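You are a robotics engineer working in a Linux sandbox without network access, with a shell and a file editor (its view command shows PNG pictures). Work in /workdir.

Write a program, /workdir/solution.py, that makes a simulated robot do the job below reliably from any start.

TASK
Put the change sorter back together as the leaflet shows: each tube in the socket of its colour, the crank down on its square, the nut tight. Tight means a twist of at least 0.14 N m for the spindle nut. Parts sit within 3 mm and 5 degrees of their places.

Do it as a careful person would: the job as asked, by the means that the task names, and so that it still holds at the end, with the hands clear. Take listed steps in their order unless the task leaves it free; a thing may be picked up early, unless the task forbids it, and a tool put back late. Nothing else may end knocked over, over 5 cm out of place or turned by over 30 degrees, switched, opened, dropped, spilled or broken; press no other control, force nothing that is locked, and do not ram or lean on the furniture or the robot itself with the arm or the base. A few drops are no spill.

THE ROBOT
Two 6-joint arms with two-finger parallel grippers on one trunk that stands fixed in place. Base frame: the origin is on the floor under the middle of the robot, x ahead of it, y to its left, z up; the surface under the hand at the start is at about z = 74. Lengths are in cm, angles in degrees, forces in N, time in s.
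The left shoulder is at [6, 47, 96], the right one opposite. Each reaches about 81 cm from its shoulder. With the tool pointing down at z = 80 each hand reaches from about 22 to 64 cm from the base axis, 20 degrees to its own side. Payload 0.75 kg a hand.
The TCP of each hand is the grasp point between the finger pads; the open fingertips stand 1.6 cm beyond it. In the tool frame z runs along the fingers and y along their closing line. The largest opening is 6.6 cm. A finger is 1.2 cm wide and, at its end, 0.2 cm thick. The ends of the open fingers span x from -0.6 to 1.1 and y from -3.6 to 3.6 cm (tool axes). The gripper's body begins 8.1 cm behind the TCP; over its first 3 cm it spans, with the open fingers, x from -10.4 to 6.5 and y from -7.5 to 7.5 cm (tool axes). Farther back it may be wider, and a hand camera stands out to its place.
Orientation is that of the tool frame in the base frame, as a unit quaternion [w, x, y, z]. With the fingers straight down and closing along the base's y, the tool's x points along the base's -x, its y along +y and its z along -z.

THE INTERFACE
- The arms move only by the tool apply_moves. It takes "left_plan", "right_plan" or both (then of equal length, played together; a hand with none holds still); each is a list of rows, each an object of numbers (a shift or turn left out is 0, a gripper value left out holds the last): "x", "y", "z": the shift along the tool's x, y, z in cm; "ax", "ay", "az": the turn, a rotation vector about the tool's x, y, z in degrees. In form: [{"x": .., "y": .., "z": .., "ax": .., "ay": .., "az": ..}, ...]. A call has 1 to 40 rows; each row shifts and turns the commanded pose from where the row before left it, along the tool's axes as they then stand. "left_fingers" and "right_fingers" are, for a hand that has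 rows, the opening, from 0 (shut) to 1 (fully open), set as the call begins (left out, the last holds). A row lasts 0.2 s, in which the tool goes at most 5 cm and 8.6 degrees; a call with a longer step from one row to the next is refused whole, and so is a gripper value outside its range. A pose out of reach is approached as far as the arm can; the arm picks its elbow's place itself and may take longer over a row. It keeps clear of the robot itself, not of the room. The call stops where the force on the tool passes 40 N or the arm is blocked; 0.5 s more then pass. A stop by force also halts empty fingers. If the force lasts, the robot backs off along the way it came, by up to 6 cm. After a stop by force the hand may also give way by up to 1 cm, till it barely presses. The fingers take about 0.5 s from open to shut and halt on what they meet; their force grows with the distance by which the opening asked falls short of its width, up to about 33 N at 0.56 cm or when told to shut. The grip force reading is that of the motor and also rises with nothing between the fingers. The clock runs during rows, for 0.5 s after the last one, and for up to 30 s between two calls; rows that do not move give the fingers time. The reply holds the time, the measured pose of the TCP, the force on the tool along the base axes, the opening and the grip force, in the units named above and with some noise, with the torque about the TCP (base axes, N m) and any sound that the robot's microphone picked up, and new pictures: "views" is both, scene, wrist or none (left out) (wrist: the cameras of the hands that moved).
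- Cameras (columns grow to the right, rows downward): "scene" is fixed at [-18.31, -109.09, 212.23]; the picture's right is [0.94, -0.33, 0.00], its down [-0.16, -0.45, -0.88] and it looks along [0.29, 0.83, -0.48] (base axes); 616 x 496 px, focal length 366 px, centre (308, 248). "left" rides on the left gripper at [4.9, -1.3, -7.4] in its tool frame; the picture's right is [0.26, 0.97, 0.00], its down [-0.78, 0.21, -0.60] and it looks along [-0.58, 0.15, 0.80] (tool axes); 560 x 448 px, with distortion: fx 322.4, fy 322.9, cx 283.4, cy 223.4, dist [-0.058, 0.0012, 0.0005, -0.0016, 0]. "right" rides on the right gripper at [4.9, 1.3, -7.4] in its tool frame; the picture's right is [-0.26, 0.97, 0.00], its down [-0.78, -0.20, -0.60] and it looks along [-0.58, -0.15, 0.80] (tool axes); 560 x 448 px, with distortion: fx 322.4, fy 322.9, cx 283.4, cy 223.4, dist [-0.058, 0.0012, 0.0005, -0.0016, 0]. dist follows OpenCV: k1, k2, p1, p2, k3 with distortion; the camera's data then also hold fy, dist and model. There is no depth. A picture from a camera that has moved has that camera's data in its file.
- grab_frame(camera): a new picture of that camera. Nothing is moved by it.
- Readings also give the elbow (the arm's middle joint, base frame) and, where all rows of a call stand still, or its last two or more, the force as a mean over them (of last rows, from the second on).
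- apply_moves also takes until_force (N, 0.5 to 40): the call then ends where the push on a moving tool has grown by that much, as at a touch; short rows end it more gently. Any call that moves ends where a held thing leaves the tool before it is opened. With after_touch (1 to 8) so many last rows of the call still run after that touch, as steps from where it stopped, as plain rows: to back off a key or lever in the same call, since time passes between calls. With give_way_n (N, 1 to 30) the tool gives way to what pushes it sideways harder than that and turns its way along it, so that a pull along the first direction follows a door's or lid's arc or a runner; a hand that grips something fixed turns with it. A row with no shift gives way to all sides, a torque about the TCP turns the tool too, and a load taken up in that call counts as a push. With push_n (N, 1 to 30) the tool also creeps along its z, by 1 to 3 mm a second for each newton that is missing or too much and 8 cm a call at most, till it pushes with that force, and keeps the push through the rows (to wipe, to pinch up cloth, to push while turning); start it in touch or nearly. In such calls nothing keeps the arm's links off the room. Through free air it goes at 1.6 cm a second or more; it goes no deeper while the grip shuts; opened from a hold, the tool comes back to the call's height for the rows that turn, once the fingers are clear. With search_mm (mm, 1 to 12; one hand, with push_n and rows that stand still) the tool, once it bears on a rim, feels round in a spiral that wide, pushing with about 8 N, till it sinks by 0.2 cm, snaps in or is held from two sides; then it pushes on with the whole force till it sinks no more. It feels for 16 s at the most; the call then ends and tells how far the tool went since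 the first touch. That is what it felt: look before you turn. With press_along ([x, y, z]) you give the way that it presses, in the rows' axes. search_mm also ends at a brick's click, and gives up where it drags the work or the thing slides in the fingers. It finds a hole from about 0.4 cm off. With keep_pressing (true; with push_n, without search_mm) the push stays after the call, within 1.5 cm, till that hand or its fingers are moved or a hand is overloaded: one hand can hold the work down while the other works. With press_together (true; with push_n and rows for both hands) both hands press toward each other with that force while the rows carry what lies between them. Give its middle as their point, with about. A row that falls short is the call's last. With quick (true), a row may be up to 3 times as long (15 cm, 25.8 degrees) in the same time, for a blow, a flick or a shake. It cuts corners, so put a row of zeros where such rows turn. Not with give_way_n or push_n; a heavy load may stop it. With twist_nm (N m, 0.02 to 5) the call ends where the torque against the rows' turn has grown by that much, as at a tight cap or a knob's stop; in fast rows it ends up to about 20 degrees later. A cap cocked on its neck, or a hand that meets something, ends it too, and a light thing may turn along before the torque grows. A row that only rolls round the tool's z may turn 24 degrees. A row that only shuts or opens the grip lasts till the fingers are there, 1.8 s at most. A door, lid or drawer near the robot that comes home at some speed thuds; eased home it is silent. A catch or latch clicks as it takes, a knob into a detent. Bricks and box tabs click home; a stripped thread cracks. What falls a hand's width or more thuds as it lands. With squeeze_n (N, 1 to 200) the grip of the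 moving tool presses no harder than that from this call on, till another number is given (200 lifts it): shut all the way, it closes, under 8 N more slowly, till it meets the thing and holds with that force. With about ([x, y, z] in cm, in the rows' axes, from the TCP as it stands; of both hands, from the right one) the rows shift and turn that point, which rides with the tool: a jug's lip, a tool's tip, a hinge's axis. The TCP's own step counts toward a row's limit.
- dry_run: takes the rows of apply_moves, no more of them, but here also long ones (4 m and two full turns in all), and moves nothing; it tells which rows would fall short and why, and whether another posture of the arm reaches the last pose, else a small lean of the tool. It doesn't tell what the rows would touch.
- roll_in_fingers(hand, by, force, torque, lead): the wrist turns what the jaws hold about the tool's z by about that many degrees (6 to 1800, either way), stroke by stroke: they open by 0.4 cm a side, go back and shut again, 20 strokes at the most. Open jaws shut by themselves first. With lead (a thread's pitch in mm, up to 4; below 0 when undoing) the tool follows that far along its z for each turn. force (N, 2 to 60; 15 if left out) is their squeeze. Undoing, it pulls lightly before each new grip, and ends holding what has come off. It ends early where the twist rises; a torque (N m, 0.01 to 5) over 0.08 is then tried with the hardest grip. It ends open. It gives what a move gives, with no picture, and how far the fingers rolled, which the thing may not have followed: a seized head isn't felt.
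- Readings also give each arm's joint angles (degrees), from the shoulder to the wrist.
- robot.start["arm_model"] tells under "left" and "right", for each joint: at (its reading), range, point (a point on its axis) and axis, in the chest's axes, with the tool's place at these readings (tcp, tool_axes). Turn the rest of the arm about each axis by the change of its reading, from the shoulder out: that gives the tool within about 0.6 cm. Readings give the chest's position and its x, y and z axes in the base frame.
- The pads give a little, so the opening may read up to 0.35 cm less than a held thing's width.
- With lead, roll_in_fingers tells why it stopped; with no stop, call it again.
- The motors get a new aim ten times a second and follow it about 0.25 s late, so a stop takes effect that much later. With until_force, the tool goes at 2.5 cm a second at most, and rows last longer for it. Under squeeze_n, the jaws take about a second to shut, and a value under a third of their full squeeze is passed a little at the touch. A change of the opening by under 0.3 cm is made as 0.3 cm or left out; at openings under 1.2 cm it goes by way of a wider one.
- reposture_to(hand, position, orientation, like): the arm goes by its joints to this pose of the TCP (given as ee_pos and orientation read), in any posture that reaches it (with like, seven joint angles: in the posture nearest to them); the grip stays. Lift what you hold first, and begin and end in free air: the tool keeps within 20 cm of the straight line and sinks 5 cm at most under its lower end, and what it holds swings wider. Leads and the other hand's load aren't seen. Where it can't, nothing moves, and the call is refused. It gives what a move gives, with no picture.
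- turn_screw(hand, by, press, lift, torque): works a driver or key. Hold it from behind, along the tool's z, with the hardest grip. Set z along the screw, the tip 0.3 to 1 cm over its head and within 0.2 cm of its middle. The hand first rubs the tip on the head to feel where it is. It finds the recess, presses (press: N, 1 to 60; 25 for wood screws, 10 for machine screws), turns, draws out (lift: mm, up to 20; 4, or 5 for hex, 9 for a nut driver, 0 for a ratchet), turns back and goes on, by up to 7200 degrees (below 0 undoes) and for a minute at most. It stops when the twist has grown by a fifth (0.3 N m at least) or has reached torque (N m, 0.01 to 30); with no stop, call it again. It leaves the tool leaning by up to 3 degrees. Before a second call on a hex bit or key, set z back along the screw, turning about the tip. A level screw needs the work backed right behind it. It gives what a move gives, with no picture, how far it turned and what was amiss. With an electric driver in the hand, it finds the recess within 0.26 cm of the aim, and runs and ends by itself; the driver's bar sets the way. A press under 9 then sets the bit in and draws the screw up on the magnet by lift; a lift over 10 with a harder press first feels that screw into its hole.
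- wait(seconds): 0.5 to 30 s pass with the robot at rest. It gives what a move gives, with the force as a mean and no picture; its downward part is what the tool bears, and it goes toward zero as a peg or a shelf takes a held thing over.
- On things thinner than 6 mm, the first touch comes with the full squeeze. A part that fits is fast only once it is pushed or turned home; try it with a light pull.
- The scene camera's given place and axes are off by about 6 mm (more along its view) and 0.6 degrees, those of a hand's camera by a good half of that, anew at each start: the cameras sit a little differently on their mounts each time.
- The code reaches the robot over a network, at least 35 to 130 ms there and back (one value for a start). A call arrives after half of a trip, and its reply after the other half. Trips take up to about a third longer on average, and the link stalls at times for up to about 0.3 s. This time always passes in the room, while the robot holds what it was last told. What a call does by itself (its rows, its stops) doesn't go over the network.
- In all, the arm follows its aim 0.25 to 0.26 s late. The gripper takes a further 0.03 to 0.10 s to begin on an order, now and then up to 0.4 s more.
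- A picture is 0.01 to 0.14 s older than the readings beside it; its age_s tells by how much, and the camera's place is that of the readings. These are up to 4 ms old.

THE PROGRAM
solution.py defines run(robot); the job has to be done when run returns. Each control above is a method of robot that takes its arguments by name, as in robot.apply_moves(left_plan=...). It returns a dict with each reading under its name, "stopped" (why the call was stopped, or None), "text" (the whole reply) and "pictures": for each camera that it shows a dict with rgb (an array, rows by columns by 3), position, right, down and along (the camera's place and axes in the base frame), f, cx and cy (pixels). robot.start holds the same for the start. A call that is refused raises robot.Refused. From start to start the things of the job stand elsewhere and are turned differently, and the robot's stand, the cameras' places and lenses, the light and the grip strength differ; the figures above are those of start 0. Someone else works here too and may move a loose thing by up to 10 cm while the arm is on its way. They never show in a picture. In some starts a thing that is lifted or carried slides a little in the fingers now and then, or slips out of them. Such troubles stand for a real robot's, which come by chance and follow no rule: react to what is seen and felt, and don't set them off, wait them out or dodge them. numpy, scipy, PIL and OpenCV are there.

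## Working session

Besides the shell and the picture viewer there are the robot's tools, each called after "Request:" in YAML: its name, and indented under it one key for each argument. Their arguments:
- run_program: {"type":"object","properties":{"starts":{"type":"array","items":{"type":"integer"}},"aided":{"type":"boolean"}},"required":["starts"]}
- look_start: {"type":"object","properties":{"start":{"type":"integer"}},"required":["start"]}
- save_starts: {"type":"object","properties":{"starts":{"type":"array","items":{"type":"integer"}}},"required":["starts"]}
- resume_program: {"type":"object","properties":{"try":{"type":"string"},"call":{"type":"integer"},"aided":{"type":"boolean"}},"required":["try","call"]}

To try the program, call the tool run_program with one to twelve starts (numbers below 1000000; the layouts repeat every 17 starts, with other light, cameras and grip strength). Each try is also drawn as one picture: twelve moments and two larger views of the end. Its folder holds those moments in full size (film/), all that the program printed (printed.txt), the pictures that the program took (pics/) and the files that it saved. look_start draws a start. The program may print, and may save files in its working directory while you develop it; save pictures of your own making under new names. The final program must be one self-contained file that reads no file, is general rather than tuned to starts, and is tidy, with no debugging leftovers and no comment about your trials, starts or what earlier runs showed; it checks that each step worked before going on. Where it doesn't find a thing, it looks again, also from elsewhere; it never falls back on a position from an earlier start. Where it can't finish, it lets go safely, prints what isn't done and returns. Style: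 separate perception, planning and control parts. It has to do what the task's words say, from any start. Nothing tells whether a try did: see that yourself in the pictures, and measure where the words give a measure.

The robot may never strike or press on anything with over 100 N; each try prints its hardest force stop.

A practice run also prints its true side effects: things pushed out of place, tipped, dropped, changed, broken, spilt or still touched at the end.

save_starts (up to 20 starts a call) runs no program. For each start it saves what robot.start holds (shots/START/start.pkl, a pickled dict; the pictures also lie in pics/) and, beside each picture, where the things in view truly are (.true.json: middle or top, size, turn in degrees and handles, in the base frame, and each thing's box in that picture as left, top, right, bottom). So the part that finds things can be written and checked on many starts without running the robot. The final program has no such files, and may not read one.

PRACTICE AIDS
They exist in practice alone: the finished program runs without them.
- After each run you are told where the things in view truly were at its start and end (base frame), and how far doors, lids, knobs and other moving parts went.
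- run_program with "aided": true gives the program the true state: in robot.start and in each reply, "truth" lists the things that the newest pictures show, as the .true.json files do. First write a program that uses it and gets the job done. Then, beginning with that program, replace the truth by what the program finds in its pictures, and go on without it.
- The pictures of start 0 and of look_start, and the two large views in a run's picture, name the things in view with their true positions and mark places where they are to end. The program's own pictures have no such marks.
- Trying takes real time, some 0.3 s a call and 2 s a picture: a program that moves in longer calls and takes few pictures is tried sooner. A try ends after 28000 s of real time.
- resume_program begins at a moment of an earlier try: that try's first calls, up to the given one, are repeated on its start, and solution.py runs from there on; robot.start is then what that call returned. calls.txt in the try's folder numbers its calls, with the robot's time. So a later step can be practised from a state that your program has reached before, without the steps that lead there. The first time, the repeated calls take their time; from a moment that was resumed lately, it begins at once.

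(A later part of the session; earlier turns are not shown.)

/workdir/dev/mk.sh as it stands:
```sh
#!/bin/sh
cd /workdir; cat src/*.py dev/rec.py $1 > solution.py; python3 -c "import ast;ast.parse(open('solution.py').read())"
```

```bash
cd /workdir; sh dev/mk.sh dev/e25.py; python3 - <<'E'
import numpy as np
S=['quarter tube','dime tube','nickel tube','penny tube','shield','rail','bowl','disc','crank','nut']
for s in range(107,131):
    r=np.random.default_rng(s);d={}
    for n in S:
        if r.random()<(0.35 if 'tube' in n else 0.65):
            u=r.random();d[n[:4]]=5 if u<.3 else 7+int(r.integers(4,12)) if u<.9 else 7+int(r.integers(12,25))
    print(s,s%17,d)
E
```

```text
107 5 {'shie': 5, 'rail': 31, 'disc': 5, 'cran': 5}
108 6 {'nick': 17, 'penn': 12, 'rail': 16, 'bowl': 15, 'disc': 31, 'cran': 5}
109 7 {'penn': 11, 'shie': 12, 'rail': 25, 'bowl': 18, 'disc': 18, 'nut': 17}
110 8 {'shie': 18, 'bowl': 11, 'disc': 5, 'cran': 14, 'nut': 14}
111 9 {'quar': 5, 'shie': 14, 'rail': 5, 'bowl': 18, 'disc': 16, 'nut': 14}
112 10 {'quar': 16, 'dime': 5, 'shie': 17, 'bowl': 18, 'nut': 5}
113 11 {'quar': 5, 'dime': 17, 'shie': 5, 'bowl': 14, 'disc': 5, 'cran': 13}
114 12 {'dime': 14, 'shie': 16, 'bowl': 5, 'disc': 16, 'cran': 21}
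115 13 {'shie': 5, 'rail': 13, 'bowl': 5, 'disc': 12, 'cran': 17, 'nut': 16}
116 14 {'quar': 12, 'shie': 18, 'rail': 16, 'bowl': 23, 'cran': 5}
117 15 {'dime': 17, 'penn': 13, 'shie': 5, 'rail': 17, 'bowl': 13}
118 16 {'nick': 5, 'shie': 11, 'rail': 18, 'bowl': 15, 'disc': 16, 'cran': 16}
119 0 {'penn': 12, 'shie': 5, 'rail': 19, 'bowl': 15, 'cran': 12, 'nut': 5}
120 1 {'dime': 5, 'shie': 18, 'bowl': 5, 'disc': 13, 'cran': 17, 'nut': 5}
121 2 {'dime': 18, 'shie': 15, 'rail': 5, 'nut': 14}
122 3 {'dime': 11, 'rail': 21, 'disc': 13, 'cran': 16, 'nut': 5}
123 4 {'dime': 5, 'nick': 5, 'rail': 17, 'bowl': 5, 'cran': 18, 'nut': 28}
124 5 {'bowl': 13, 'disc': 14, 'cran': 26}
125 6 {'penn': 5, 'disc': 5, 'cran': 12}
126 7 {'quar': 27, 'nick': 5, 'rail': 5, 'disc': 5, 'cran': 5, 'nut': 5}
127 8 {'quar': 5, 'dime': 28, 'rail': 5, 'disc': 23, 'cran': 11, 'nut': 13}
128 9 {'shie': 12, 'bowl': 18, 'cran': 14, 'nut': 5}
129 10 {'dime': 17, 'rail': 30, 'bowl': 5, 'cran': 17}
130 11 {'dime': 15, 'shie': 14, 'bowl': 11, 'cran': 28, 'nut': 12}
```

Request:
run_program:
  starts: [107,108,109,110,111,112,113,115]

```text
start 107: the program ran to its end; ended at 1405 s after 546 calls; force stops 0; side effects: none; picture: runs/050_start107/film.png
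truly, at the start (base frame, cm): change sorter base middle [46.8, -5.0, 83.5], turned -90.0 degrees; dime tube middle [42.0, 7.7, 77.7], turned -76.0 degrees; penny tube middle [33.1, -6.9, 77.7], turned 59.0 degrees; nickel tube middle [29.7, 0.4, 77.7], turned 13.0 degrees; quarter tube middle [44.9, 42.1, 77.7], turned -72.0 degrees; front shield middle [46.3, 19.0, 78.2], turned -110.0 degrees; coin rail middle [35.5, 16.7, 74.8], turned -83.0 degrees; hopper bowl middle [56.9, -27.3, 75.9], turned 56.0 degrees; pocket disc middle [59.3, -46.1, 76.7], turned 177.0 degrees; hand crank middle [31.3, -21.5, 75.6], turned 55.0 degrees; spindle nut middle [42.0, -31.4, 74.7], turned -11.0 degrees; shield stand middle [46.4, 19.0, 75.1], turned -110.0 degrees
truly, at the end (base frame, cm): change sorter base middle [46.9, -5.0, 83.5], turned -90.0 degrees; dime tube middle [41.6, 0.6, 79.7], turned -77.0 degrees; penny tube middle [41.5, -3.0, 79.7], turned 44.0 degrees; nickel tube middle [41.5, -6.7, 79.7], turned 90.0 degrees; quarter tube middle [41.5, -10.6, 79.7], turned 136.0 degrees; front shield middle [39.0, -5.1, 79.8], turned -90.0 degrees; coin rail middle [40.7, -4.9, 84.6], turned -90.0 degrees; hopper bowl middle [48.1, -5.1, 87.7], turned -90.0 degrees; pocket disc middle [48.6, -5.0, 89.0], turned -123.0 degrees; hand crank middle [48.2, -5.7, 92.5], turned -120.0 degrees; spindle nut middle [48.6, -5.0, 92.5], turned 168.0 degrees
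While fitting the shield: made-up drop.
While fitting the rail: made-up drop.
While fitting the disc: made-up drop.
While fitting the crank: made-up drop.

start 108: the program ran to its end; ended at 1435 s after 426 calls; force stops 0; side effects: none; picture: runs/050_start108/film.png
truly, at the start (base frame, cm): change sorter base middle [56.8, 0.0, 83.5], turned -90.0 degrees; dime tube middle [43.4, -10.4, 77.7], turned -178.0 degrees; penny tube middle [49.9, 38.5, 77.7], turned 105.0 degrees; nickel tube middle [79.7, 30.7, 77.7], turned 90.0 degrees; quarter tube middle [44.3, 8.5, 77.7], turned 69.0 degrees; front shield middle [62.0, 24.8, 78.2], turned -102.0 degrees; coin rail middle [46.1, 24.2, 74.8], turned -47.0 degrees; hopper bowl middle [57.0, -21.1, 75.9], turned -86.0 degrees; pocket disc middle [48.0, -39.8, 76.7], turned -18.0 degrees; hand crank middle [42.3, -29.5, 75.6], turned 169.0 degrees; spindle nut middle [39.1, -5.3, 74.7], turned 161.0 degrees
truly, at the end (base frame, cm): change sorter base middle [56.8, 0.0, 83.5], turned -90.0 degrees; dime tube middle [51.5, 5.5, 79.7], turned -117.0 degrees; penny tube middle [51.5, 2.0, 79.7], turned -106.0 degrees; nickel tube middle [51.5, -1.6, 79.7], turned 70.0 degrees; quarter tube middle [51.6, -5.6, 79.7], turned 111.0 degrees; front shield middle [48.9, -0.1, 79.8], turned -90.0 degrees; coin rail middle [50.6, -0.1, 84.6], turned -90.0 degrees; hopper bowl middle [57.5, -29.3, 75.9], turned 153.0 degrees; pocket disc middle [48.0, -39.8, 76.7], turned -18.0 degrees; hand crank middle [42.3, -29.5, 75.6], turned 169.0 degrees; spindle nut middle [39.1, -5.3, 74.7], turned 161.0 degrees
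While fitting the nickel tube: made-up drop.
While fitting the nickel tube: the left arm was stopped (stopped in row 12 (left hand): the held thing left the tool; the commanded pose is now the measured one).
While fitting the penny tube: made-up drop.
While fitting the penny tube: the left arm was stopped (stopped in row 9 (left hand): the held thing left the tool; the commanded pose is now the measured one).
While fitting the rail: made-up drop.
While fitting the bowl: made-up drop.
Stopped: not found: bowl.

start 109: the program ran to its end; ended at 2166 s after 831 calls; force stops 0; side effects: sorter shield was dropped, not set down; sorter rotor was dropped, not set down; sorter rail was dropped, not set down; picture: runs/050_start109/film.png
truly, at the start (base frame, cm): change sorter base middle [46.0, 2.3, 83.5], turned -86.0 degrees; dime tube middle [29.9, 31.3, 77.7], turned 167.0 degrees; penny tube middle [51.0, 29.9, 77.7], turned -18.0 degrees; nickel tube middle [32.1, 21.6, 77.7], turned -146.0 degrees; front shield middle [62.1, 26.9, 78.2], turned -64.0 degrees; coin rail middle [42.3, 25.4, 74.8], turned -94.0 degrees; hopper bowl middle [41.8, -20.8, 75.9], turned 121.0 degrees; pocket disc middle [59.7, -34.0, 76.7], turned 85.0 degrees; hand crank middle [36.6, -37.0, 75.6], turned -76.0 degrees; spindle nut middle [28.9, -6.1, 74.7], turned 80.0 degrees
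truly, at the end (base frame, cm): change sorter base middle [46.2, 2.6, 83.5], turned -85.0 degrees; dime tube middle [40.4, 7.6, 79.7], turned -16.0 degrees; penny tube middle [40.7, 4.1, 79.7], turned 13.0 degrees; nickel tube middle [41.1, 0.4, 79.7], turned -39.0 degrees; quarter tube middle [41.4, -3.4, 79.7], turned -165.0 degrees; front shield middle [55.5, 27.2, 74.4], turned -58.0 degrees; coin rail middle [30.1, 4.8, 74.8], turned -85.0 degrees; hopper bowl middle [47.4, 2.7, 87.7], turned -85.0 degrees; pocket disc middle [47.8, 2.7, 89.0], turned 94.0 degrees; hand crank middle [48.6, 2.7, 92.5], turned 4.0 degrees; spindle nut middle [47.9, 2.7, 92.5], turned 22.0 degrees
While fitting the penny tube: made-up drop.
While fitting the shield: made-up drop.
While fitting the shield: there was no grasp for it.
While fitting the shield: there was no grasp for it.
While fitting the shield: there was no grasp for it.
While fitting the shield: there was no grasp for it.
While fitting the shield: there was no grasp for it.
While fitting the shield: there was no grasp for it.
While fitting the shield: there was no grasp for it.
While fitting the shield: there was no grasp for it.
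While fitting the shield: there was no grasp for it.
While fitting the shield: there was no grasp for it.
While fitting the shield: there was no grasp for it.
While fitting the shield: there was no grasp for it.
While fitting the shield: there was no grasp for it.
While fitting the shield: there was no grasp for it.
While fitting the shield: there was no grasp for it.
While fitting the rail: made-up drop.
While fitting the bowl: made-up drop.
While fitting the disc: made-up drop.
While fitting the nut: made-up drop.
While fitting the nut: the thread has not caught.

start 110: the program ran to its end; ended at 1557 s after 626 calls; force stops 0; side effects: none; picture: runs/050_start110/film.png
truly, at the start (base frame, cm): change sorter base middle [56.6, -4.2, 83.5], turned -112.0 degrees; dime tube middle [42.5, 19.1, 77.7], turned -168.0 degrees; penny tube middle [50.3, 36.9, 77.7], turned 16.0 degrees; nickel tube middle [33.2, 23.4, 77.7], turned 123.0 degrees; quarter tube middle [61.1, 25.5, 77.7], turned -97.0 degrees; front shield middle [68.1, 18.1, 78.2], turned -95.0 degrees; coin rail middle [36.6, 1.6, 74.8], turned -72.0 degrees; hopper bowl middle [58.9, -37.9, 75.9], turned 150.0 degrees; pocket disc middle [37.9, -35.8, 76.7], turned -169.0 degrees; hand crank middle [34.7, -17.3, 75.6], turned 97.0 degrees; spindle nut middle [40.3, -25.9, 74.7], turned -167.0 degrees; shield stand middle [68.3, 18.1, 75.1], turned -95.0 degrees
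truly, at the end (base frame, cm): change sorter base middle [56.7, -4.6, 83.5], turned -114.0 degrees; dime tube middle [54.1, 2.6, 79.7], turned -41.0 degrees; penny tube middle [52.6, -0.6, 79.7], turned 65.0 degrees; nickel tube middle [51.1, -4.0, 79.7], turned -7.0 degrees; quarter tube middle [50.7, -7.7, 80.0], turned -113.0 degrees; front shield middle [49.4, -1.4, 79.8], turned -114.0 degrees; coin rail middle [51.0, -2.1, 84.7], turned -114.0 degrees; hopper bowl middle [57.8, -5.2, 87.7], turned -115.0 degrees; pocket disc middle [58.1, -5.3, 89.0], turned -56.0 degrees; hand crank middle [57.4, -5.7, 92.5], turned -147.0 degrees; spindle nut middle [58.2, -5.4, 92.5], turned -26.0 degrees
While fitting the shield: made-up drop.
While fitting the shield: the shield has been moved.
While fitting the shield: there was no grasp for it.
While fitting the shield: the fingers missed the shield.
While fitting the shield: the shield has been moved.
While fitting the bowl: made-up drop.
While fitting the disc: made-up drop.
While fitting the crank: made-up drop.
While fitting the nut: made-up drop.

start 111: the program ran to its end; ended at 1896 s after 443 calls; force stops 0; side effects: sorter quarter on the floor; picture: runs/050_start111/film.png
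truly, at the start (base frame, cm): change sorter base middle [49.1, 1.9, 83.5], turned -45.0 degrees; dime tube middle [61.8, 18.6, 77.7], turned -48.0 degrees; penny tube middle [30.7, 13.4, 77.7], turned -175.0 degrees; nickel tube middle [28.1, 18.5, 77.7], turned -120.0 degrees; quarter tube middle [28.8, 5.7, 77.7], turned -121.0 degrees; front shield middle [55.1, 28.2, 78.2], turned -90.0 degrees; coin rail middle [42.9, 25.3, 74.8], turned 126.0 degrees; hopper bowl middle [52.7, -21.0, 75.9], turned -103.0 degrees; pocket disc middle [51.5, -46.1, 76.7], turned 33.0 degrees; hand crank middle [39.6, -24.7, 75.6], turned -86.0 degrees; spindle nut middle [50.3, -32.4, 74.7], turned -156.0 degrees
truly, at the end (base frame, cm): change sorter base middle [49.0, 1.9, 83.5], turned -46.0 degrees; dime tube middle [41.3, 2.2, 79.7], turned -58.0 degrees; penny tube middle [43.9, -0.4, 79.7], turned 170.0 degrees; nickel tube middle [46.4, -3.1, 79.7], turned -169.0 degrees; front shield middle [43.3, -3.5, 79.8], turned -46.0 degrees; coin rail middle [44.6, -2.3, 84.6], turned -46.0 degrees; hopper bowl middle [63.7, -17.7, 75.9], turned 169.0 degrees; pocket disc middle [51.5, -46.1, 76.7], turned 33.0 degrees; hand crank middle [38.9, -17.1, 75.6], turned -87.0 degrees
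While fitting the quarter tube: made-up drop.
While fitting the shield: made-up drop.
While fitting the rail: made-up drop.
While fitting the bowl: made-up drop.
While fitting the bowl: the bowl is not where it was.
Stopped: not found: bowl.

start 112: the program ran to its end; ended at 1799 s after 708 calls; force stops 0; side effects: none; picture: runs/050_start112/film.png
truly, at the start (base frame, cm): change sorter base middle [50.5, -0.3, 83.5], turned -86.0 degrees; dime tube middle [35.7, 6.1, 77.7], turned 157.0 degrees; penny tube middle [40.9, -16.4, 77.7], turned 82.0 degrees; nickel tube middle [37.0, 10.9, 77.7], turned 72.0 degrees; quarter tube middle [35.5, 22.6, 77.7], turned 106.0 degrees; front shield middle [54.2, 21.3, 78.2], turned -84.0 degrees; coin rail middle [44.7, 22.3, 74.8], turned 84.0 degrees; hopper bowl middle [53.0, -21.0, 75.9], turned -76.0 degrees; pocket disc middle [56.4, -36.2, 76.7], turned -63.0 degrees; hand crank middle [39.8, -37.4, 75.6], turned 79.0 degrees; spindle nut middle [33.4, -12.3, 74.7], turned -180.0 degrees; shield stand middle [54.4, 21.3, 75.1], turned -84.0 degrees
truly, at the end (base frame, cm): change sorter base middle [50.6, -0.3, 83.5], turned -86.0 degrees; dime tube middle [45.0, 4.9, 79.7], turned 136.0 degrees; penny tube middle [45.2, 1.4, 79.7], turned 101.0 degrees; nickel tube middle [45.4, -2.3, 79.7], turned 20.0 degrees; quarter tube middle [45.7, -6.1, 79.7], turned -142.0 degrees; front shield middle [42.7, -0.9, 79.8], turned 94.0 degrees; coin rail middle [44.4, -0.7, 84.6], turned -86.0 degrees; hopper bowl middle [51.8, -0.1, 87.7], turned -86.0 degrees; pocket disc middle [52.3, -0.1, 89.0], turned 51.0 degrees; hand crank middle [51.8, -0.7, 92.5], turned -130.0 degrees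; spindle nut middle [52.3, -0.1, 92.5], turned -146.0 degrees
While fitting the quarter tube: made-up drop.
While fitting the dime tube: made-up drop.
While fitting the shield: made-up drop.
While fitting the bowl: made-up drop.
While fitting the nut: made-up drop.

start 113: the program ran to its end; ended at 2050 s after 815 calls; force stops 0; side effects: none; picture: runs/050_start113/film.png
truly, at the start (base frame, cm): change sorter base middle [53.7, 2.8, 83.5], turned -105.0 degrees; dime tube middle [38.2, 28.2, 77.7], turned 53.0 degrees; penny tube middle [36.2, 3.9, 77.7], turned -118.0 degrees; nickel tube middle [40.2, 20.7, 77.7], turned 72.0 degrees; quarter tube middle [43.3, 32.7, 77.7], turned -23.0 degrees; front shield middle [72.1, 24.3, 78.2], turned -110.0 degrees; coin rail middle [50.3, 25.4, 74.8], turned -93.0 degrees; hopper bowl middle [52.0, -24.5, 75.9], turned -8.0 degrees; pocket disc middle [58.2, -42.8, 76.7], turned 4.0 degrees; hand crank middle [36.4, -14.0, 75.6], turned 17.0 degrees; spindle nut middle [48.0, -35.7, 74.7], turned 126.0 degrees
truly, at the end (base frame, cm): change sorter base middle [53.8, 2.6, 83.5], turned -106.0 degrees; dime tube middle [50.2, 9.4, 79.7], turned 150.0 degrees; penny tube middle [49.2, 6.0, 79.7], turned -91.0 degrees; nickel tube middle [48.2, 2.4, 79.7], turned -37.0 degrees; quarter tube middle [47.2, -1.3, 79.7], turned -63.0 degrees; front shield middle [65.2, 27.0, 74.4], turned -81.0 degrees; coin rail middle [47.8, 4.2, 84.6], turned -105.0 degrees; hopper bowl middle [55.0, 2.2, 87.7], turned -105.0 degrees; pocket disc middle [55.4, 2.2, 89.0], turned -29.0 degrees; hand crank middle [55.0, 1.5, 92.5], turned -119.0 degrees; spindle nut middle [55.4, 2.1, 92.5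], turned -113.0 degrees
While fitting the quarter tube: made-up drop.
While fitting the dime tube: made-up drop.
While fitting the shield: made-up drop.
While fitting the shield: there was no grasp for it.
While fitting the shield: there was no grasp for it.
While fitting the shield: there was no grasp for it.
While fitting the shield: there was no grasp for it.
While fitting the shield: there was no grasp for it.
While fitting the shield: there was no grasp for it.
While fitting the shield: there was no grasp for it.
While fitting the shield: there was no grasp for it.
While fitting the shield: there was no grasp for it.
While fitting the shield: there was no grasp for it.
While fitting the shield: there was no grasp for it.
While fitting the shield: there was no grasp for it.
While fitting the shield: there was no grasp for it.
While fitting the shield: there was no grasp for it.
While fitting the shield: there was no grasp for it.
While fitting the bowl: made-up drop.
While fitting the bowl: the bowl jams.
While fitting the disc: made-up drop.
While fitting the crank: made-up drop.

start 115: the program ran to its end; ended at 2066 s after 824 calls; force stops 0; side effects: none; picture: runs/050_start115/film.png
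truly, at the start (base frame, cm): change sorter base middle [45.2, 4.8, 83.5], turned -84.0 degrees; dime tube middle [48.9, 19.3, 77.7], turned 114.0 degrees; penny tube middle [37.9, 32.2, 77.7], turned -122.0 degrees; nickel tube middle [33.1, 33.1, 77.7], turned 17.0 degrees; quarter tube middle [59.1, 5.8, 77.7], turned -90.0 degrees; front shield middle [56.9, 29.9, 78.2], turned -103.0 degrees; coin rail middle [46.7, 31.9, 74.8], turned -98.0 degrees; hopper bowl middle [52.4, -20.2, 75.9], turned 89.0 degrees; pocket disc middle [37.2, -36.8, 76.7], turned 68.0 degrees; hand crank middle [30.5, 17.4, 75.6], turned 102.0 degrees; spindle nut middle [40.6, -15.2, 74.7], turned 87.0 degrees
truly, at the end (base frame, cm): change sorter base middle [45.3, 4.7, 83.5], turned -83.0 degrees; dime tube middle [39.4, 9.7, 79.7], turned 60.0 degrees; penny tube middle [39.9, 6.1, 79.7], turned 157.0 degrees; nickel tube middle [40.3, 2.4, 79.7], turned 143.0 degrees; quarter tube middle [40.7, -1.5, 79.7], turned -67.0 degrees; front shield middle [37.5, 3.8, 79.8], turned -83.0 degrees; coin rail middle [39.2, 3.9, 84.6], turned -83.0 degrees; hopper bowl middle [46.6, 4.8, 87.7], turned -82.0 degrees; pocket disc middle [47.0, 4.9, 89.0], turned -143.0 degrees; hand crank middle [47.6, 4.2, 92.5], turned -53.0 degrees; spindle nut middle [47.0, 4.9, 92.5], turned 151.0 degrees
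While fitting the shield: made-up drop.
While fitting the rail: made-up drop.
While fitting the rail: the rail is not where it was.
While fitting the bowl: made-up drop.
While fitting the bowl: the bowl does not go in.
While fitting the disc: made-up drop.
While fitting the crank: made-up drop.
While fitting the nut: made-up drop.
While fitting the nut: the thread has not caught.
```

```bash
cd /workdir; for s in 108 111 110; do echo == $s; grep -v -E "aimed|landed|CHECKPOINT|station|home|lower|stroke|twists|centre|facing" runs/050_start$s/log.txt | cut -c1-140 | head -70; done
```

```text
== 108
  0    0 drops {'nickel tube': 17, 'penny tube': 12, 'rail': 16, 'bowl': 15, 'disc': 31, 'crank': 5}
 17   47 pick quarter tube right 4.53 lean 30 tip 0 base
 24   69 grip quarter tube 2.78 2.91 [0.09 -0.00 0.01 | -0.0 0.0 -0.0]
 39  101 released quarter tube True [0.01 -0.02 0.03 | 0.2 -0.1 -0.0] True
 39  101 pick dime tube right 5.00 lean 45 tip 0 base
 47  122 grip dime tube 2.13 2.27 [0.01 -0.00 0.03 | 0.0 -0.1 0.0]
 61  152 released dime tube True [0.00 0.01 -0.01 | -0.1 0.1 -0.0] True
 61  152 pick nickel tube left 10.59 lean 55 tip 0 base
 68  182 grip nickel tube 2.44 2.60 [-0.02 0.00 0.05 | -0.0 -0.1 -0.0]
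 75  197 DROP nickel tube [71.25 28.62 89.86] 0.00
 75  197 trouble made-up drop
 76  198 lose nickel tube
 84  219 found nickel tube table [69.09 29.65  1.3 ] z [ 1.   -0.05 -0.01] yaw 87.05 3.11
 84  219 pick nickel tube left 19.90 lean 120 tip 0 table
 92  245 grip nickel tube 2.42 2.60 [-0.40 -0.00 0.24 | 0.0 -0.7 -0.0]
103  270 released nickel tube True [0.11 0.01 0.13 | -0.6 0.0 0.9] False
103  270 pick nickel tube left 4.22 lean 75 tip 0 table
110  286 grip nickel tube 2.47 2.60 [0.09 -0.00 -0.04 | -0.0 0.1 -0.0]
114  293 trouble the left arm was stopped (stopped in row 12 (left hand): the held thing left the tool; the commanded pose is now the measur
115  294 lose nickel tube
123  315 found nickel tube table [35.65 34.21  1.27] z [ 0.01 -1.    0.02] yaw 0.70 3.47
123  315 pick nickel tube left 3.10 lean 35 tip 0 table
130  333 grip nickel tube 2.47 2.60 [0.01 0.00 0.11 | -0.0 -0.0 0.0]
140  351 released nickel tube True [0.36 0.09 0.00 | 0.0 0.0 -0.0] True
140  351 pick nickel tube left 3.30 lean 40 tip 0 base
148  368 grip nickel tube 2.52 2.60 [-0.06 -0.00 0.12 | 0.0 0.1 0.0]
163  402 released nickel tube True [0.02 -0.02 -0.03 | 0.1 -0.0 -0.0] True
163  402 pick penny tube left 5.58 lean 30 tip 0 base
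170  418 grip penny tube 2.29 2.38 [0.08 0.00 0.06 | -0.0 -0.1 0.0]
176  426 DROP penny tube [53.23 35.02 78.78] 0.00
176  426 trouble made-up drop
177  427 lose penny tube
187  454 found penny tube table [54.66 35.92  1.1 ] z [ 0.83  0.55 -0.  ] yaw 123.39 3.25
187  454 pick penny tube left 12.14 lean 90 tip 0 table
194  478 grip penny tube 2.29 2.38 [0.25 0.00 0.05 | -0.0 0.4 -0.0]
198  485 trouble the left arm was stopped (stopped in row 9 (left hand): the held thing left the tool; the commanded pose is now the measure
199  486 lose penny tube
207  508 found penny tube table [46.21 35.84  1.12] z [ 0.96 -0.28 -0.  ] yaw 73.57 3.29
207  508 pick penny tube left 4.53 lean 75 tip 0 table
215  523 grip penny tube 2.29 2.38 [-0.00 -0.00 0.12 | 0.0 0.2 0.0]
225  542 released penny tube True [-0.00 0.22 0.00 | -0.0 0.0 -0.0] True
225  542 pick penny tube left 5.57 lean 30 tip 0 base
232  558 grip penny tube 2.24 2.38 [0.06 0.00 -0.03 | -0.0 -0.0 -0.0]
247  596 released penny tube True [-0.00 0.02 -0.00 | -0.3 -0.2 0.0] True
247  596 pick shield left 5.23 lean 35 tip 0 base
255  613 grip shield 0.31 0.40 [-0.04 0.00 -0.02 | -0.0 -0.1 0.0]
273  645 released shield True [-0.01 0.71 -0.01 | 5.8 0.2 0.2] True
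273  645 pick rail left 3.78 lean 20 tip 0 base
280  658 grip rail 0.34 0.36 [-0.10 -0.00 -0.02 | -0.0 -0.2 -0.0]
286  668 DROP rail [46.84 21.07 90.12] 0.00
286  668 trouble made-up drop
287  668 lose rail
297  706 found rail table [46.56 21.23 -0.01] z [0. 0. 1.] yaw -53.77 1.90
297  706 pick rail left 3.54 lean 25 tip 0 base
305  727 grip rail 0.34 0.36 [-0.05 -0.00 0.03 | 0.0 0.0 -0.0]
320  758 released rail True [0.00 -0.03 0.10 | 0.6 0.6 -0.3] True
320  758 pick bowl right 4.90 lean 45 tip 0 base
327  769 grip bowl 0.39 0.34 [-0.08 0.00 0.00 | -0.0 -0.0 -0.0]
334  783 DROP bowl [57.66 -9.92 90.91] 0.00
334  783 trouble made-up drop
336  785 lose bowl
422 1427 DEFEAT bowl not found: bowl
426 1435 UNDONE ['bowl', 'disc', 'crank', 'nut']
== 111
  0    0 drops {'quarter tube': 5, 'shield': 14, 'rail': 5, 'bowl': 18, 'disc': 16, 'nut': 14}
 10   24 lose dime tube
 15   38 found dime tube table [62.22 19.15 -0.07] z [0. 0. 1.] yaw 126.53 3.55
 17   49 pick quarter tube right 5.77 lean 25 tip 0 base
 24   79 grip quarter tube 2.73 2.91 [0.06 0.00 -0.09 | 0.0 -0.0 0.0]
 28   84 DROP quarter tube [28.61  5.7  77.61] 0.00
 28   84 trouble made-up drop
 30   86 lose quarter tube
116  355 DEFEAT quarter tube not found: quarter tube
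116  355 pick dime tube left 2.34 lean 20 tip 0 base
123  368 grip dime tube 2.15 2.27 [0.09 -0.00 -0.05 | 0.0 0.1 -0.0]
138  400 released dime tube True [-0.02 -0.01 -0.00 | -0.3 -0.1 -0.0] True
138  400 pick nickel tube right 3.13 lean 35 tip 0 base
147  421 grip nickel tube 2.46 2.60 [0.03 -0.00 -0.03 | 0.0 0.1 -0.0]
162  454 released nickel tube True [-0.08 -0.01 -0.01 | 0.1 -0.3 -0.0] True
162  454 pick penny tube right 4.86 lean 30 tip 0 base
170  475 grip penny tube 2.26 2.38 [-0.01 -0.00 -0.02 | -0.0 -0.3 -0.0]
184  504 released penny tube True [0.00 -0.05 -0.01 | 0.1 -0.1 -0.0] True
184  504 pick shield left 3.11 lean 25 tip 0 base
192  521 grip shield 0.31 0.40 [0.03 0.00 -0.05 | -0.0 0.2 0.0]
199  535 DROP shield [55.26 27.99 90.43] 0.00
199  535 trouble made-up drop
200  536 lose shield
208  560 found shield stand [55.2  27.74  0.15] z [-0.05  0.    1.  ] yaw 90.06 1.27
208  560 pick shield left 3.07 lean 25 tip 0 base
215  585 grip shield 0.31 0.40 [-0.09 -0.00 0.00 | 0.0 -0.0 0.0]
234  625 released shield True [0.00 0.03 -0.04 | -0.4 -0.1 -0.2] True
234  625 pick rail left 2.73 lean 20 tip 0 base
242  642 grip rail 0.31 0.36 [-0.11 -0.00 0.14 | 0.0 0.1 0.0]
246  647 DROP rail [43.12 25.03 77.96] 0.00
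246  647 trouble made-up drop
247  648 lose rail
257  680 found rail table [43.11 25.11 -0.07] z [-0.01 -0.    1.  ] yaw 126.09 1.81
257  680 pick rail left 2.78 lean 20 tip 0 base
265  699 grip rail 0.31 0.36 [0.13 0.00 0.07 | 0.0 0.3 0.0]
279  733 released rail True [-0.03 0.03 0.03 | -0.1 0.1 -0.0] True
279  733 pick bowl right 3.28 lean 35 tip 0 base
286  749 grip bowl 0.27 0.34 [-0.07 -0.00 0.04 | 0.0 0.2 0.0]
293  764 DROP bowl [51.88 -9.33 91.62] 0.00
293  764 trouble made-up drop
295  766 lose bowl
309  872 lose crank
314  921 found crank table [ 38.54 -16.46  -0.12] z [-0.  0.  1.] yaw -87.72 1.52
351 1234 found bowl table [ 63.55 -17.8   -0.22] z [-0.02  0.03  1.  ] yaw -0.80 1.65
351 1234 pick bowl right 3.96 lean 40 tip 0 base
353 1266 trouble the bowl is not where it was
355 1268 lose bowl
439 1884 DEFEAT bowl not found: bowl
443 1896 UNDONE ['quarter tube', 'bowl', 'disc', 'crank', 'nut']
== 110
  0    0 drops {'shield': 18, 'bowl': 11, 'disc': 5, 'crank': 14, 'nut': 14}
 17   46 pick quarter tube left 6.87 lean 45 tip 0 base
 24   68 grip quarter tube 2.79 2.91 [0.06 -0.00 0.00 | -0.0 0.1 -0.0]
 39   99 released quarter tube True [0.01 -0.05 0.01 | 0.1 0.1 0.0] True
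 39   99 pick dime tube left 7.84 lean 45 tip 0 base
 46  114 grip dime tube 2.12 2.27 [-0.05 -0.00 -0.06 | 0.0 -0.2 0.0]
 61  148 released dime tube True [0.01 0.03 -0.00 | 0.0 0.3 -0.0] True
 61  148 pick nickel tube left 3.72 lean 45 tip 0 base
 68  160 grip nickel tube 2.46 2.60 [-0.07 0.00 0.24 | -0.0 -0.3 0.0]
 82  193 released nickel tube True [-0.02 -0.01 -0.00 | 0.1 -0.2 -0.0] True
 82  193 pick penny tube left 5.55 lean 35 tip 0 base
 89  207 grip penny tube 2.25 2.38 [-0.23 -0.00 0.00 | 0.0 0.0 0.0]
104  237 released penny tube True [-0.01 0.02 0.01 | -0.1 -0.5 0.0] True
104  237 pick shield left 23.29 lean 50 tip -30 base
113  255 grip shield 0.32 0.40 [-0.16 -0.00 0.03 | 0.0 -0.1 0.0]
120  271 DROP shield [50.03  4.64 91.53] 0.00
120  271 trouble made-up drop
121  272 lose shield
131  315 found shield table [47.23  4.96  0.62] z [-0.88  0.47  0.09] yaw -117.64 2.77
131  315 pick shield right 19.46 lean 30 tip -48 base
135  351 trouble the shield has been moved
139  373 trouble there was no grasp for it
141  375 pick shield right 19.47 lean 30 tip -48 base
152  401 grip shield 0.00 0.40 [-1.04 -0.00 0.66 | 0.0 -1.1 -0.0]
152  401 trouble the fingers missed the shield
154  402 pick shield right 19.46 lean 30 tip -48 base
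156  411 trouble the shield has been moved
158  412 pick shield left 26.84 lean 35 tip 48 base
169  450 grip shield 0.34 0.40 [0.23 0.00 0.50 | -0.0 0.1 0.0]
173  458 pick shield right 0 lean 35 tip 0 base
180  471 grip shield 0.29 0.40 [0.03 0.00 -0.05 | 0.0 0.2 0.0]
200  509 released shield True [-0.02 -0.60 0.07 | -4.7 1.7 -0.5] True
200  509 pick rail right 2.51 lean 25 tip 0 base
207  520 grip rail 0.34 0.36 [0.04 0.00 0.07 | -0.0 0.0 0.0]
221  547 released rail True [0.02 -0.04 0.16 | 1.5 -0.1 -0.1] True
221  547 pick bowl right 3.34 lean 40 tip 0 base
228  562 grip bowl 0.42 0.34 [0.07 0.00 0.03 | -0.0 0.1 -0.0]
234  570 DROP bowl [ 60.16 -30.9   81.46] 0.00
234  570 trouble made-up drop
236  572 lose bowl
243  597 found bowl table [ 60.69 -30.98  -0.05] z [ 0. -0.  1.] yaw 165.26 1.78
243  597 pick bowl right 3.38 lean 40 tip 0 base
250  628 grip bowl 0.44 0.34 [-0.08 -0.00 -0.11 | -0.0 0.1 0.0]
272  671 released bowl True [0.05 -0.03 0.02 | 0.2 -0.1 -0.6] True
272  671 pick disc right 3.58 lean 40 tip 0 base
279  686 grip disc 3.21 3.05 [-0.07 -0.00 -0.05 | 0.0 0.0 0.0]
283  691 DROP disc [ 37.77 -36.1   78.15] 0.00
283  691 trouble made-up drop
285  692 lose disc
292  718 found disc table [ 38.01 -35.96  -0.01] z [-0. -0.  1.] yaw -169.66 1.32
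292  718 pick disc right 3.58 lean 40 tip 0 base
299  736 grip disc 3.21 3.05 [0.08 0.00 0.02 | -0.0 0.2 -0.0]
318  776 released disc True [-0.00 0.04 0.11 | -0.0 -0.3 0.2] True
319  777 square right 0.75 -0.39 0.48
319  777 pick crank right 5.10 lean 35 tip 0 disc
326  792 grip crank 3.15 3.20 [-0.09 -0.00 0.31 | 0.0 -0.1 0.0]
332  801 DROP crank [ 36.26 -16.25  82.81] 0.00
332  801 trouble made-up drop
334  802 lose crank
341  824 found crank table [ 35.7  -16.71  -0.01] z [0.01 0.   1.  ] yaw 116.91 1.37
343  832 square right 0.65 -0.76 0.37
343  832 pick crank right 5.03 lean 35 tip 0 disc
351  846 grip crank 3.15 3.20 [-0.12 -0.00 0.34 | 0.0 -0.1 -0.0]
365  879 released crank True [0.08 -0.01 0.03 | 0.1 -0.3 0.4] True
365  879 pick nut right 20.12 lean 45 tip 0 base
374  918 grip nut 2.69 2.80 [-0.10 0.00 -0.03 | 0.0 -0.1 -0.0]
380  926 DROP nut [ 39.95 -24.94  80.94] 0.00
380  926 trouble made-up drop
382  928 lose nut
394  965 found nut table [ 32.1  -24.2   -0.04] z [-0.01 -0.02  1.  ] yaw -118.66 1.96
```

```bash
cd /workdir; ls; wc -l src/*
```

```text
dev
pics
runs
shots
solution.py
src
src_old1
src_old2
src_old3
src_old4
src_old5
src_old6
src_old7
src_old8
src_old9
start0
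surveys
v
   223 src/a_geometry.py
   217 src/b_parts.py
   166 src/c_robot.py
   244 src/d_perception.py
   559 src/d_world.py
   409 src/e_planning.py
   120 src/f_control.py
   186 src/g_workbench.py
   202 src/h_delivery.py
   190 src/i_tightening.py
   356 src/j_assembly.py
  2872 total
run 039: crank play +-4.5..5.3 deg -> Centring step added; rec.pkl files >40MB were lost in a restart
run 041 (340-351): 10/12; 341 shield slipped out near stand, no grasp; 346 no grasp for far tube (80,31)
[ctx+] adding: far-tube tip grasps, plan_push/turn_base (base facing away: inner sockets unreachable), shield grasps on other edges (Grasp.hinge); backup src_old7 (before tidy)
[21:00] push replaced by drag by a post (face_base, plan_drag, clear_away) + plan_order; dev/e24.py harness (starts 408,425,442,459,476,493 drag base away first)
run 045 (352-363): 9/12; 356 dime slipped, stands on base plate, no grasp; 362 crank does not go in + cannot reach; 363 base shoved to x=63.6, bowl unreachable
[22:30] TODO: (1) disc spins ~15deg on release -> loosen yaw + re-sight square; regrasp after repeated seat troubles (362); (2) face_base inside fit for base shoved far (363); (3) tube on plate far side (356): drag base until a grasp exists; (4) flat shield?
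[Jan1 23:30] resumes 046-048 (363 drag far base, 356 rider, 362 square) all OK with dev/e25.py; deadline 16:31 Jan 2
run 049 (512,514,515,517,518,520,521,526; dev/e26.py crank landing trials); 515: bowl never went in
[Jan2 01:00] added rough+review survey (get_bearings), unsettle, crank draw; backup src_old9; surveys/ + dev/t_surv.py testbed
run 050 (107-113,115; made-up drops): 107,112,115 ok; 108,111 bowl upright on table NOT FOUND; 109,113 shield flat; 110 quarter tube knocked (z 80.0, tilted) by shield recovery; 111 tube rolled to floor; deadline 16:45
```

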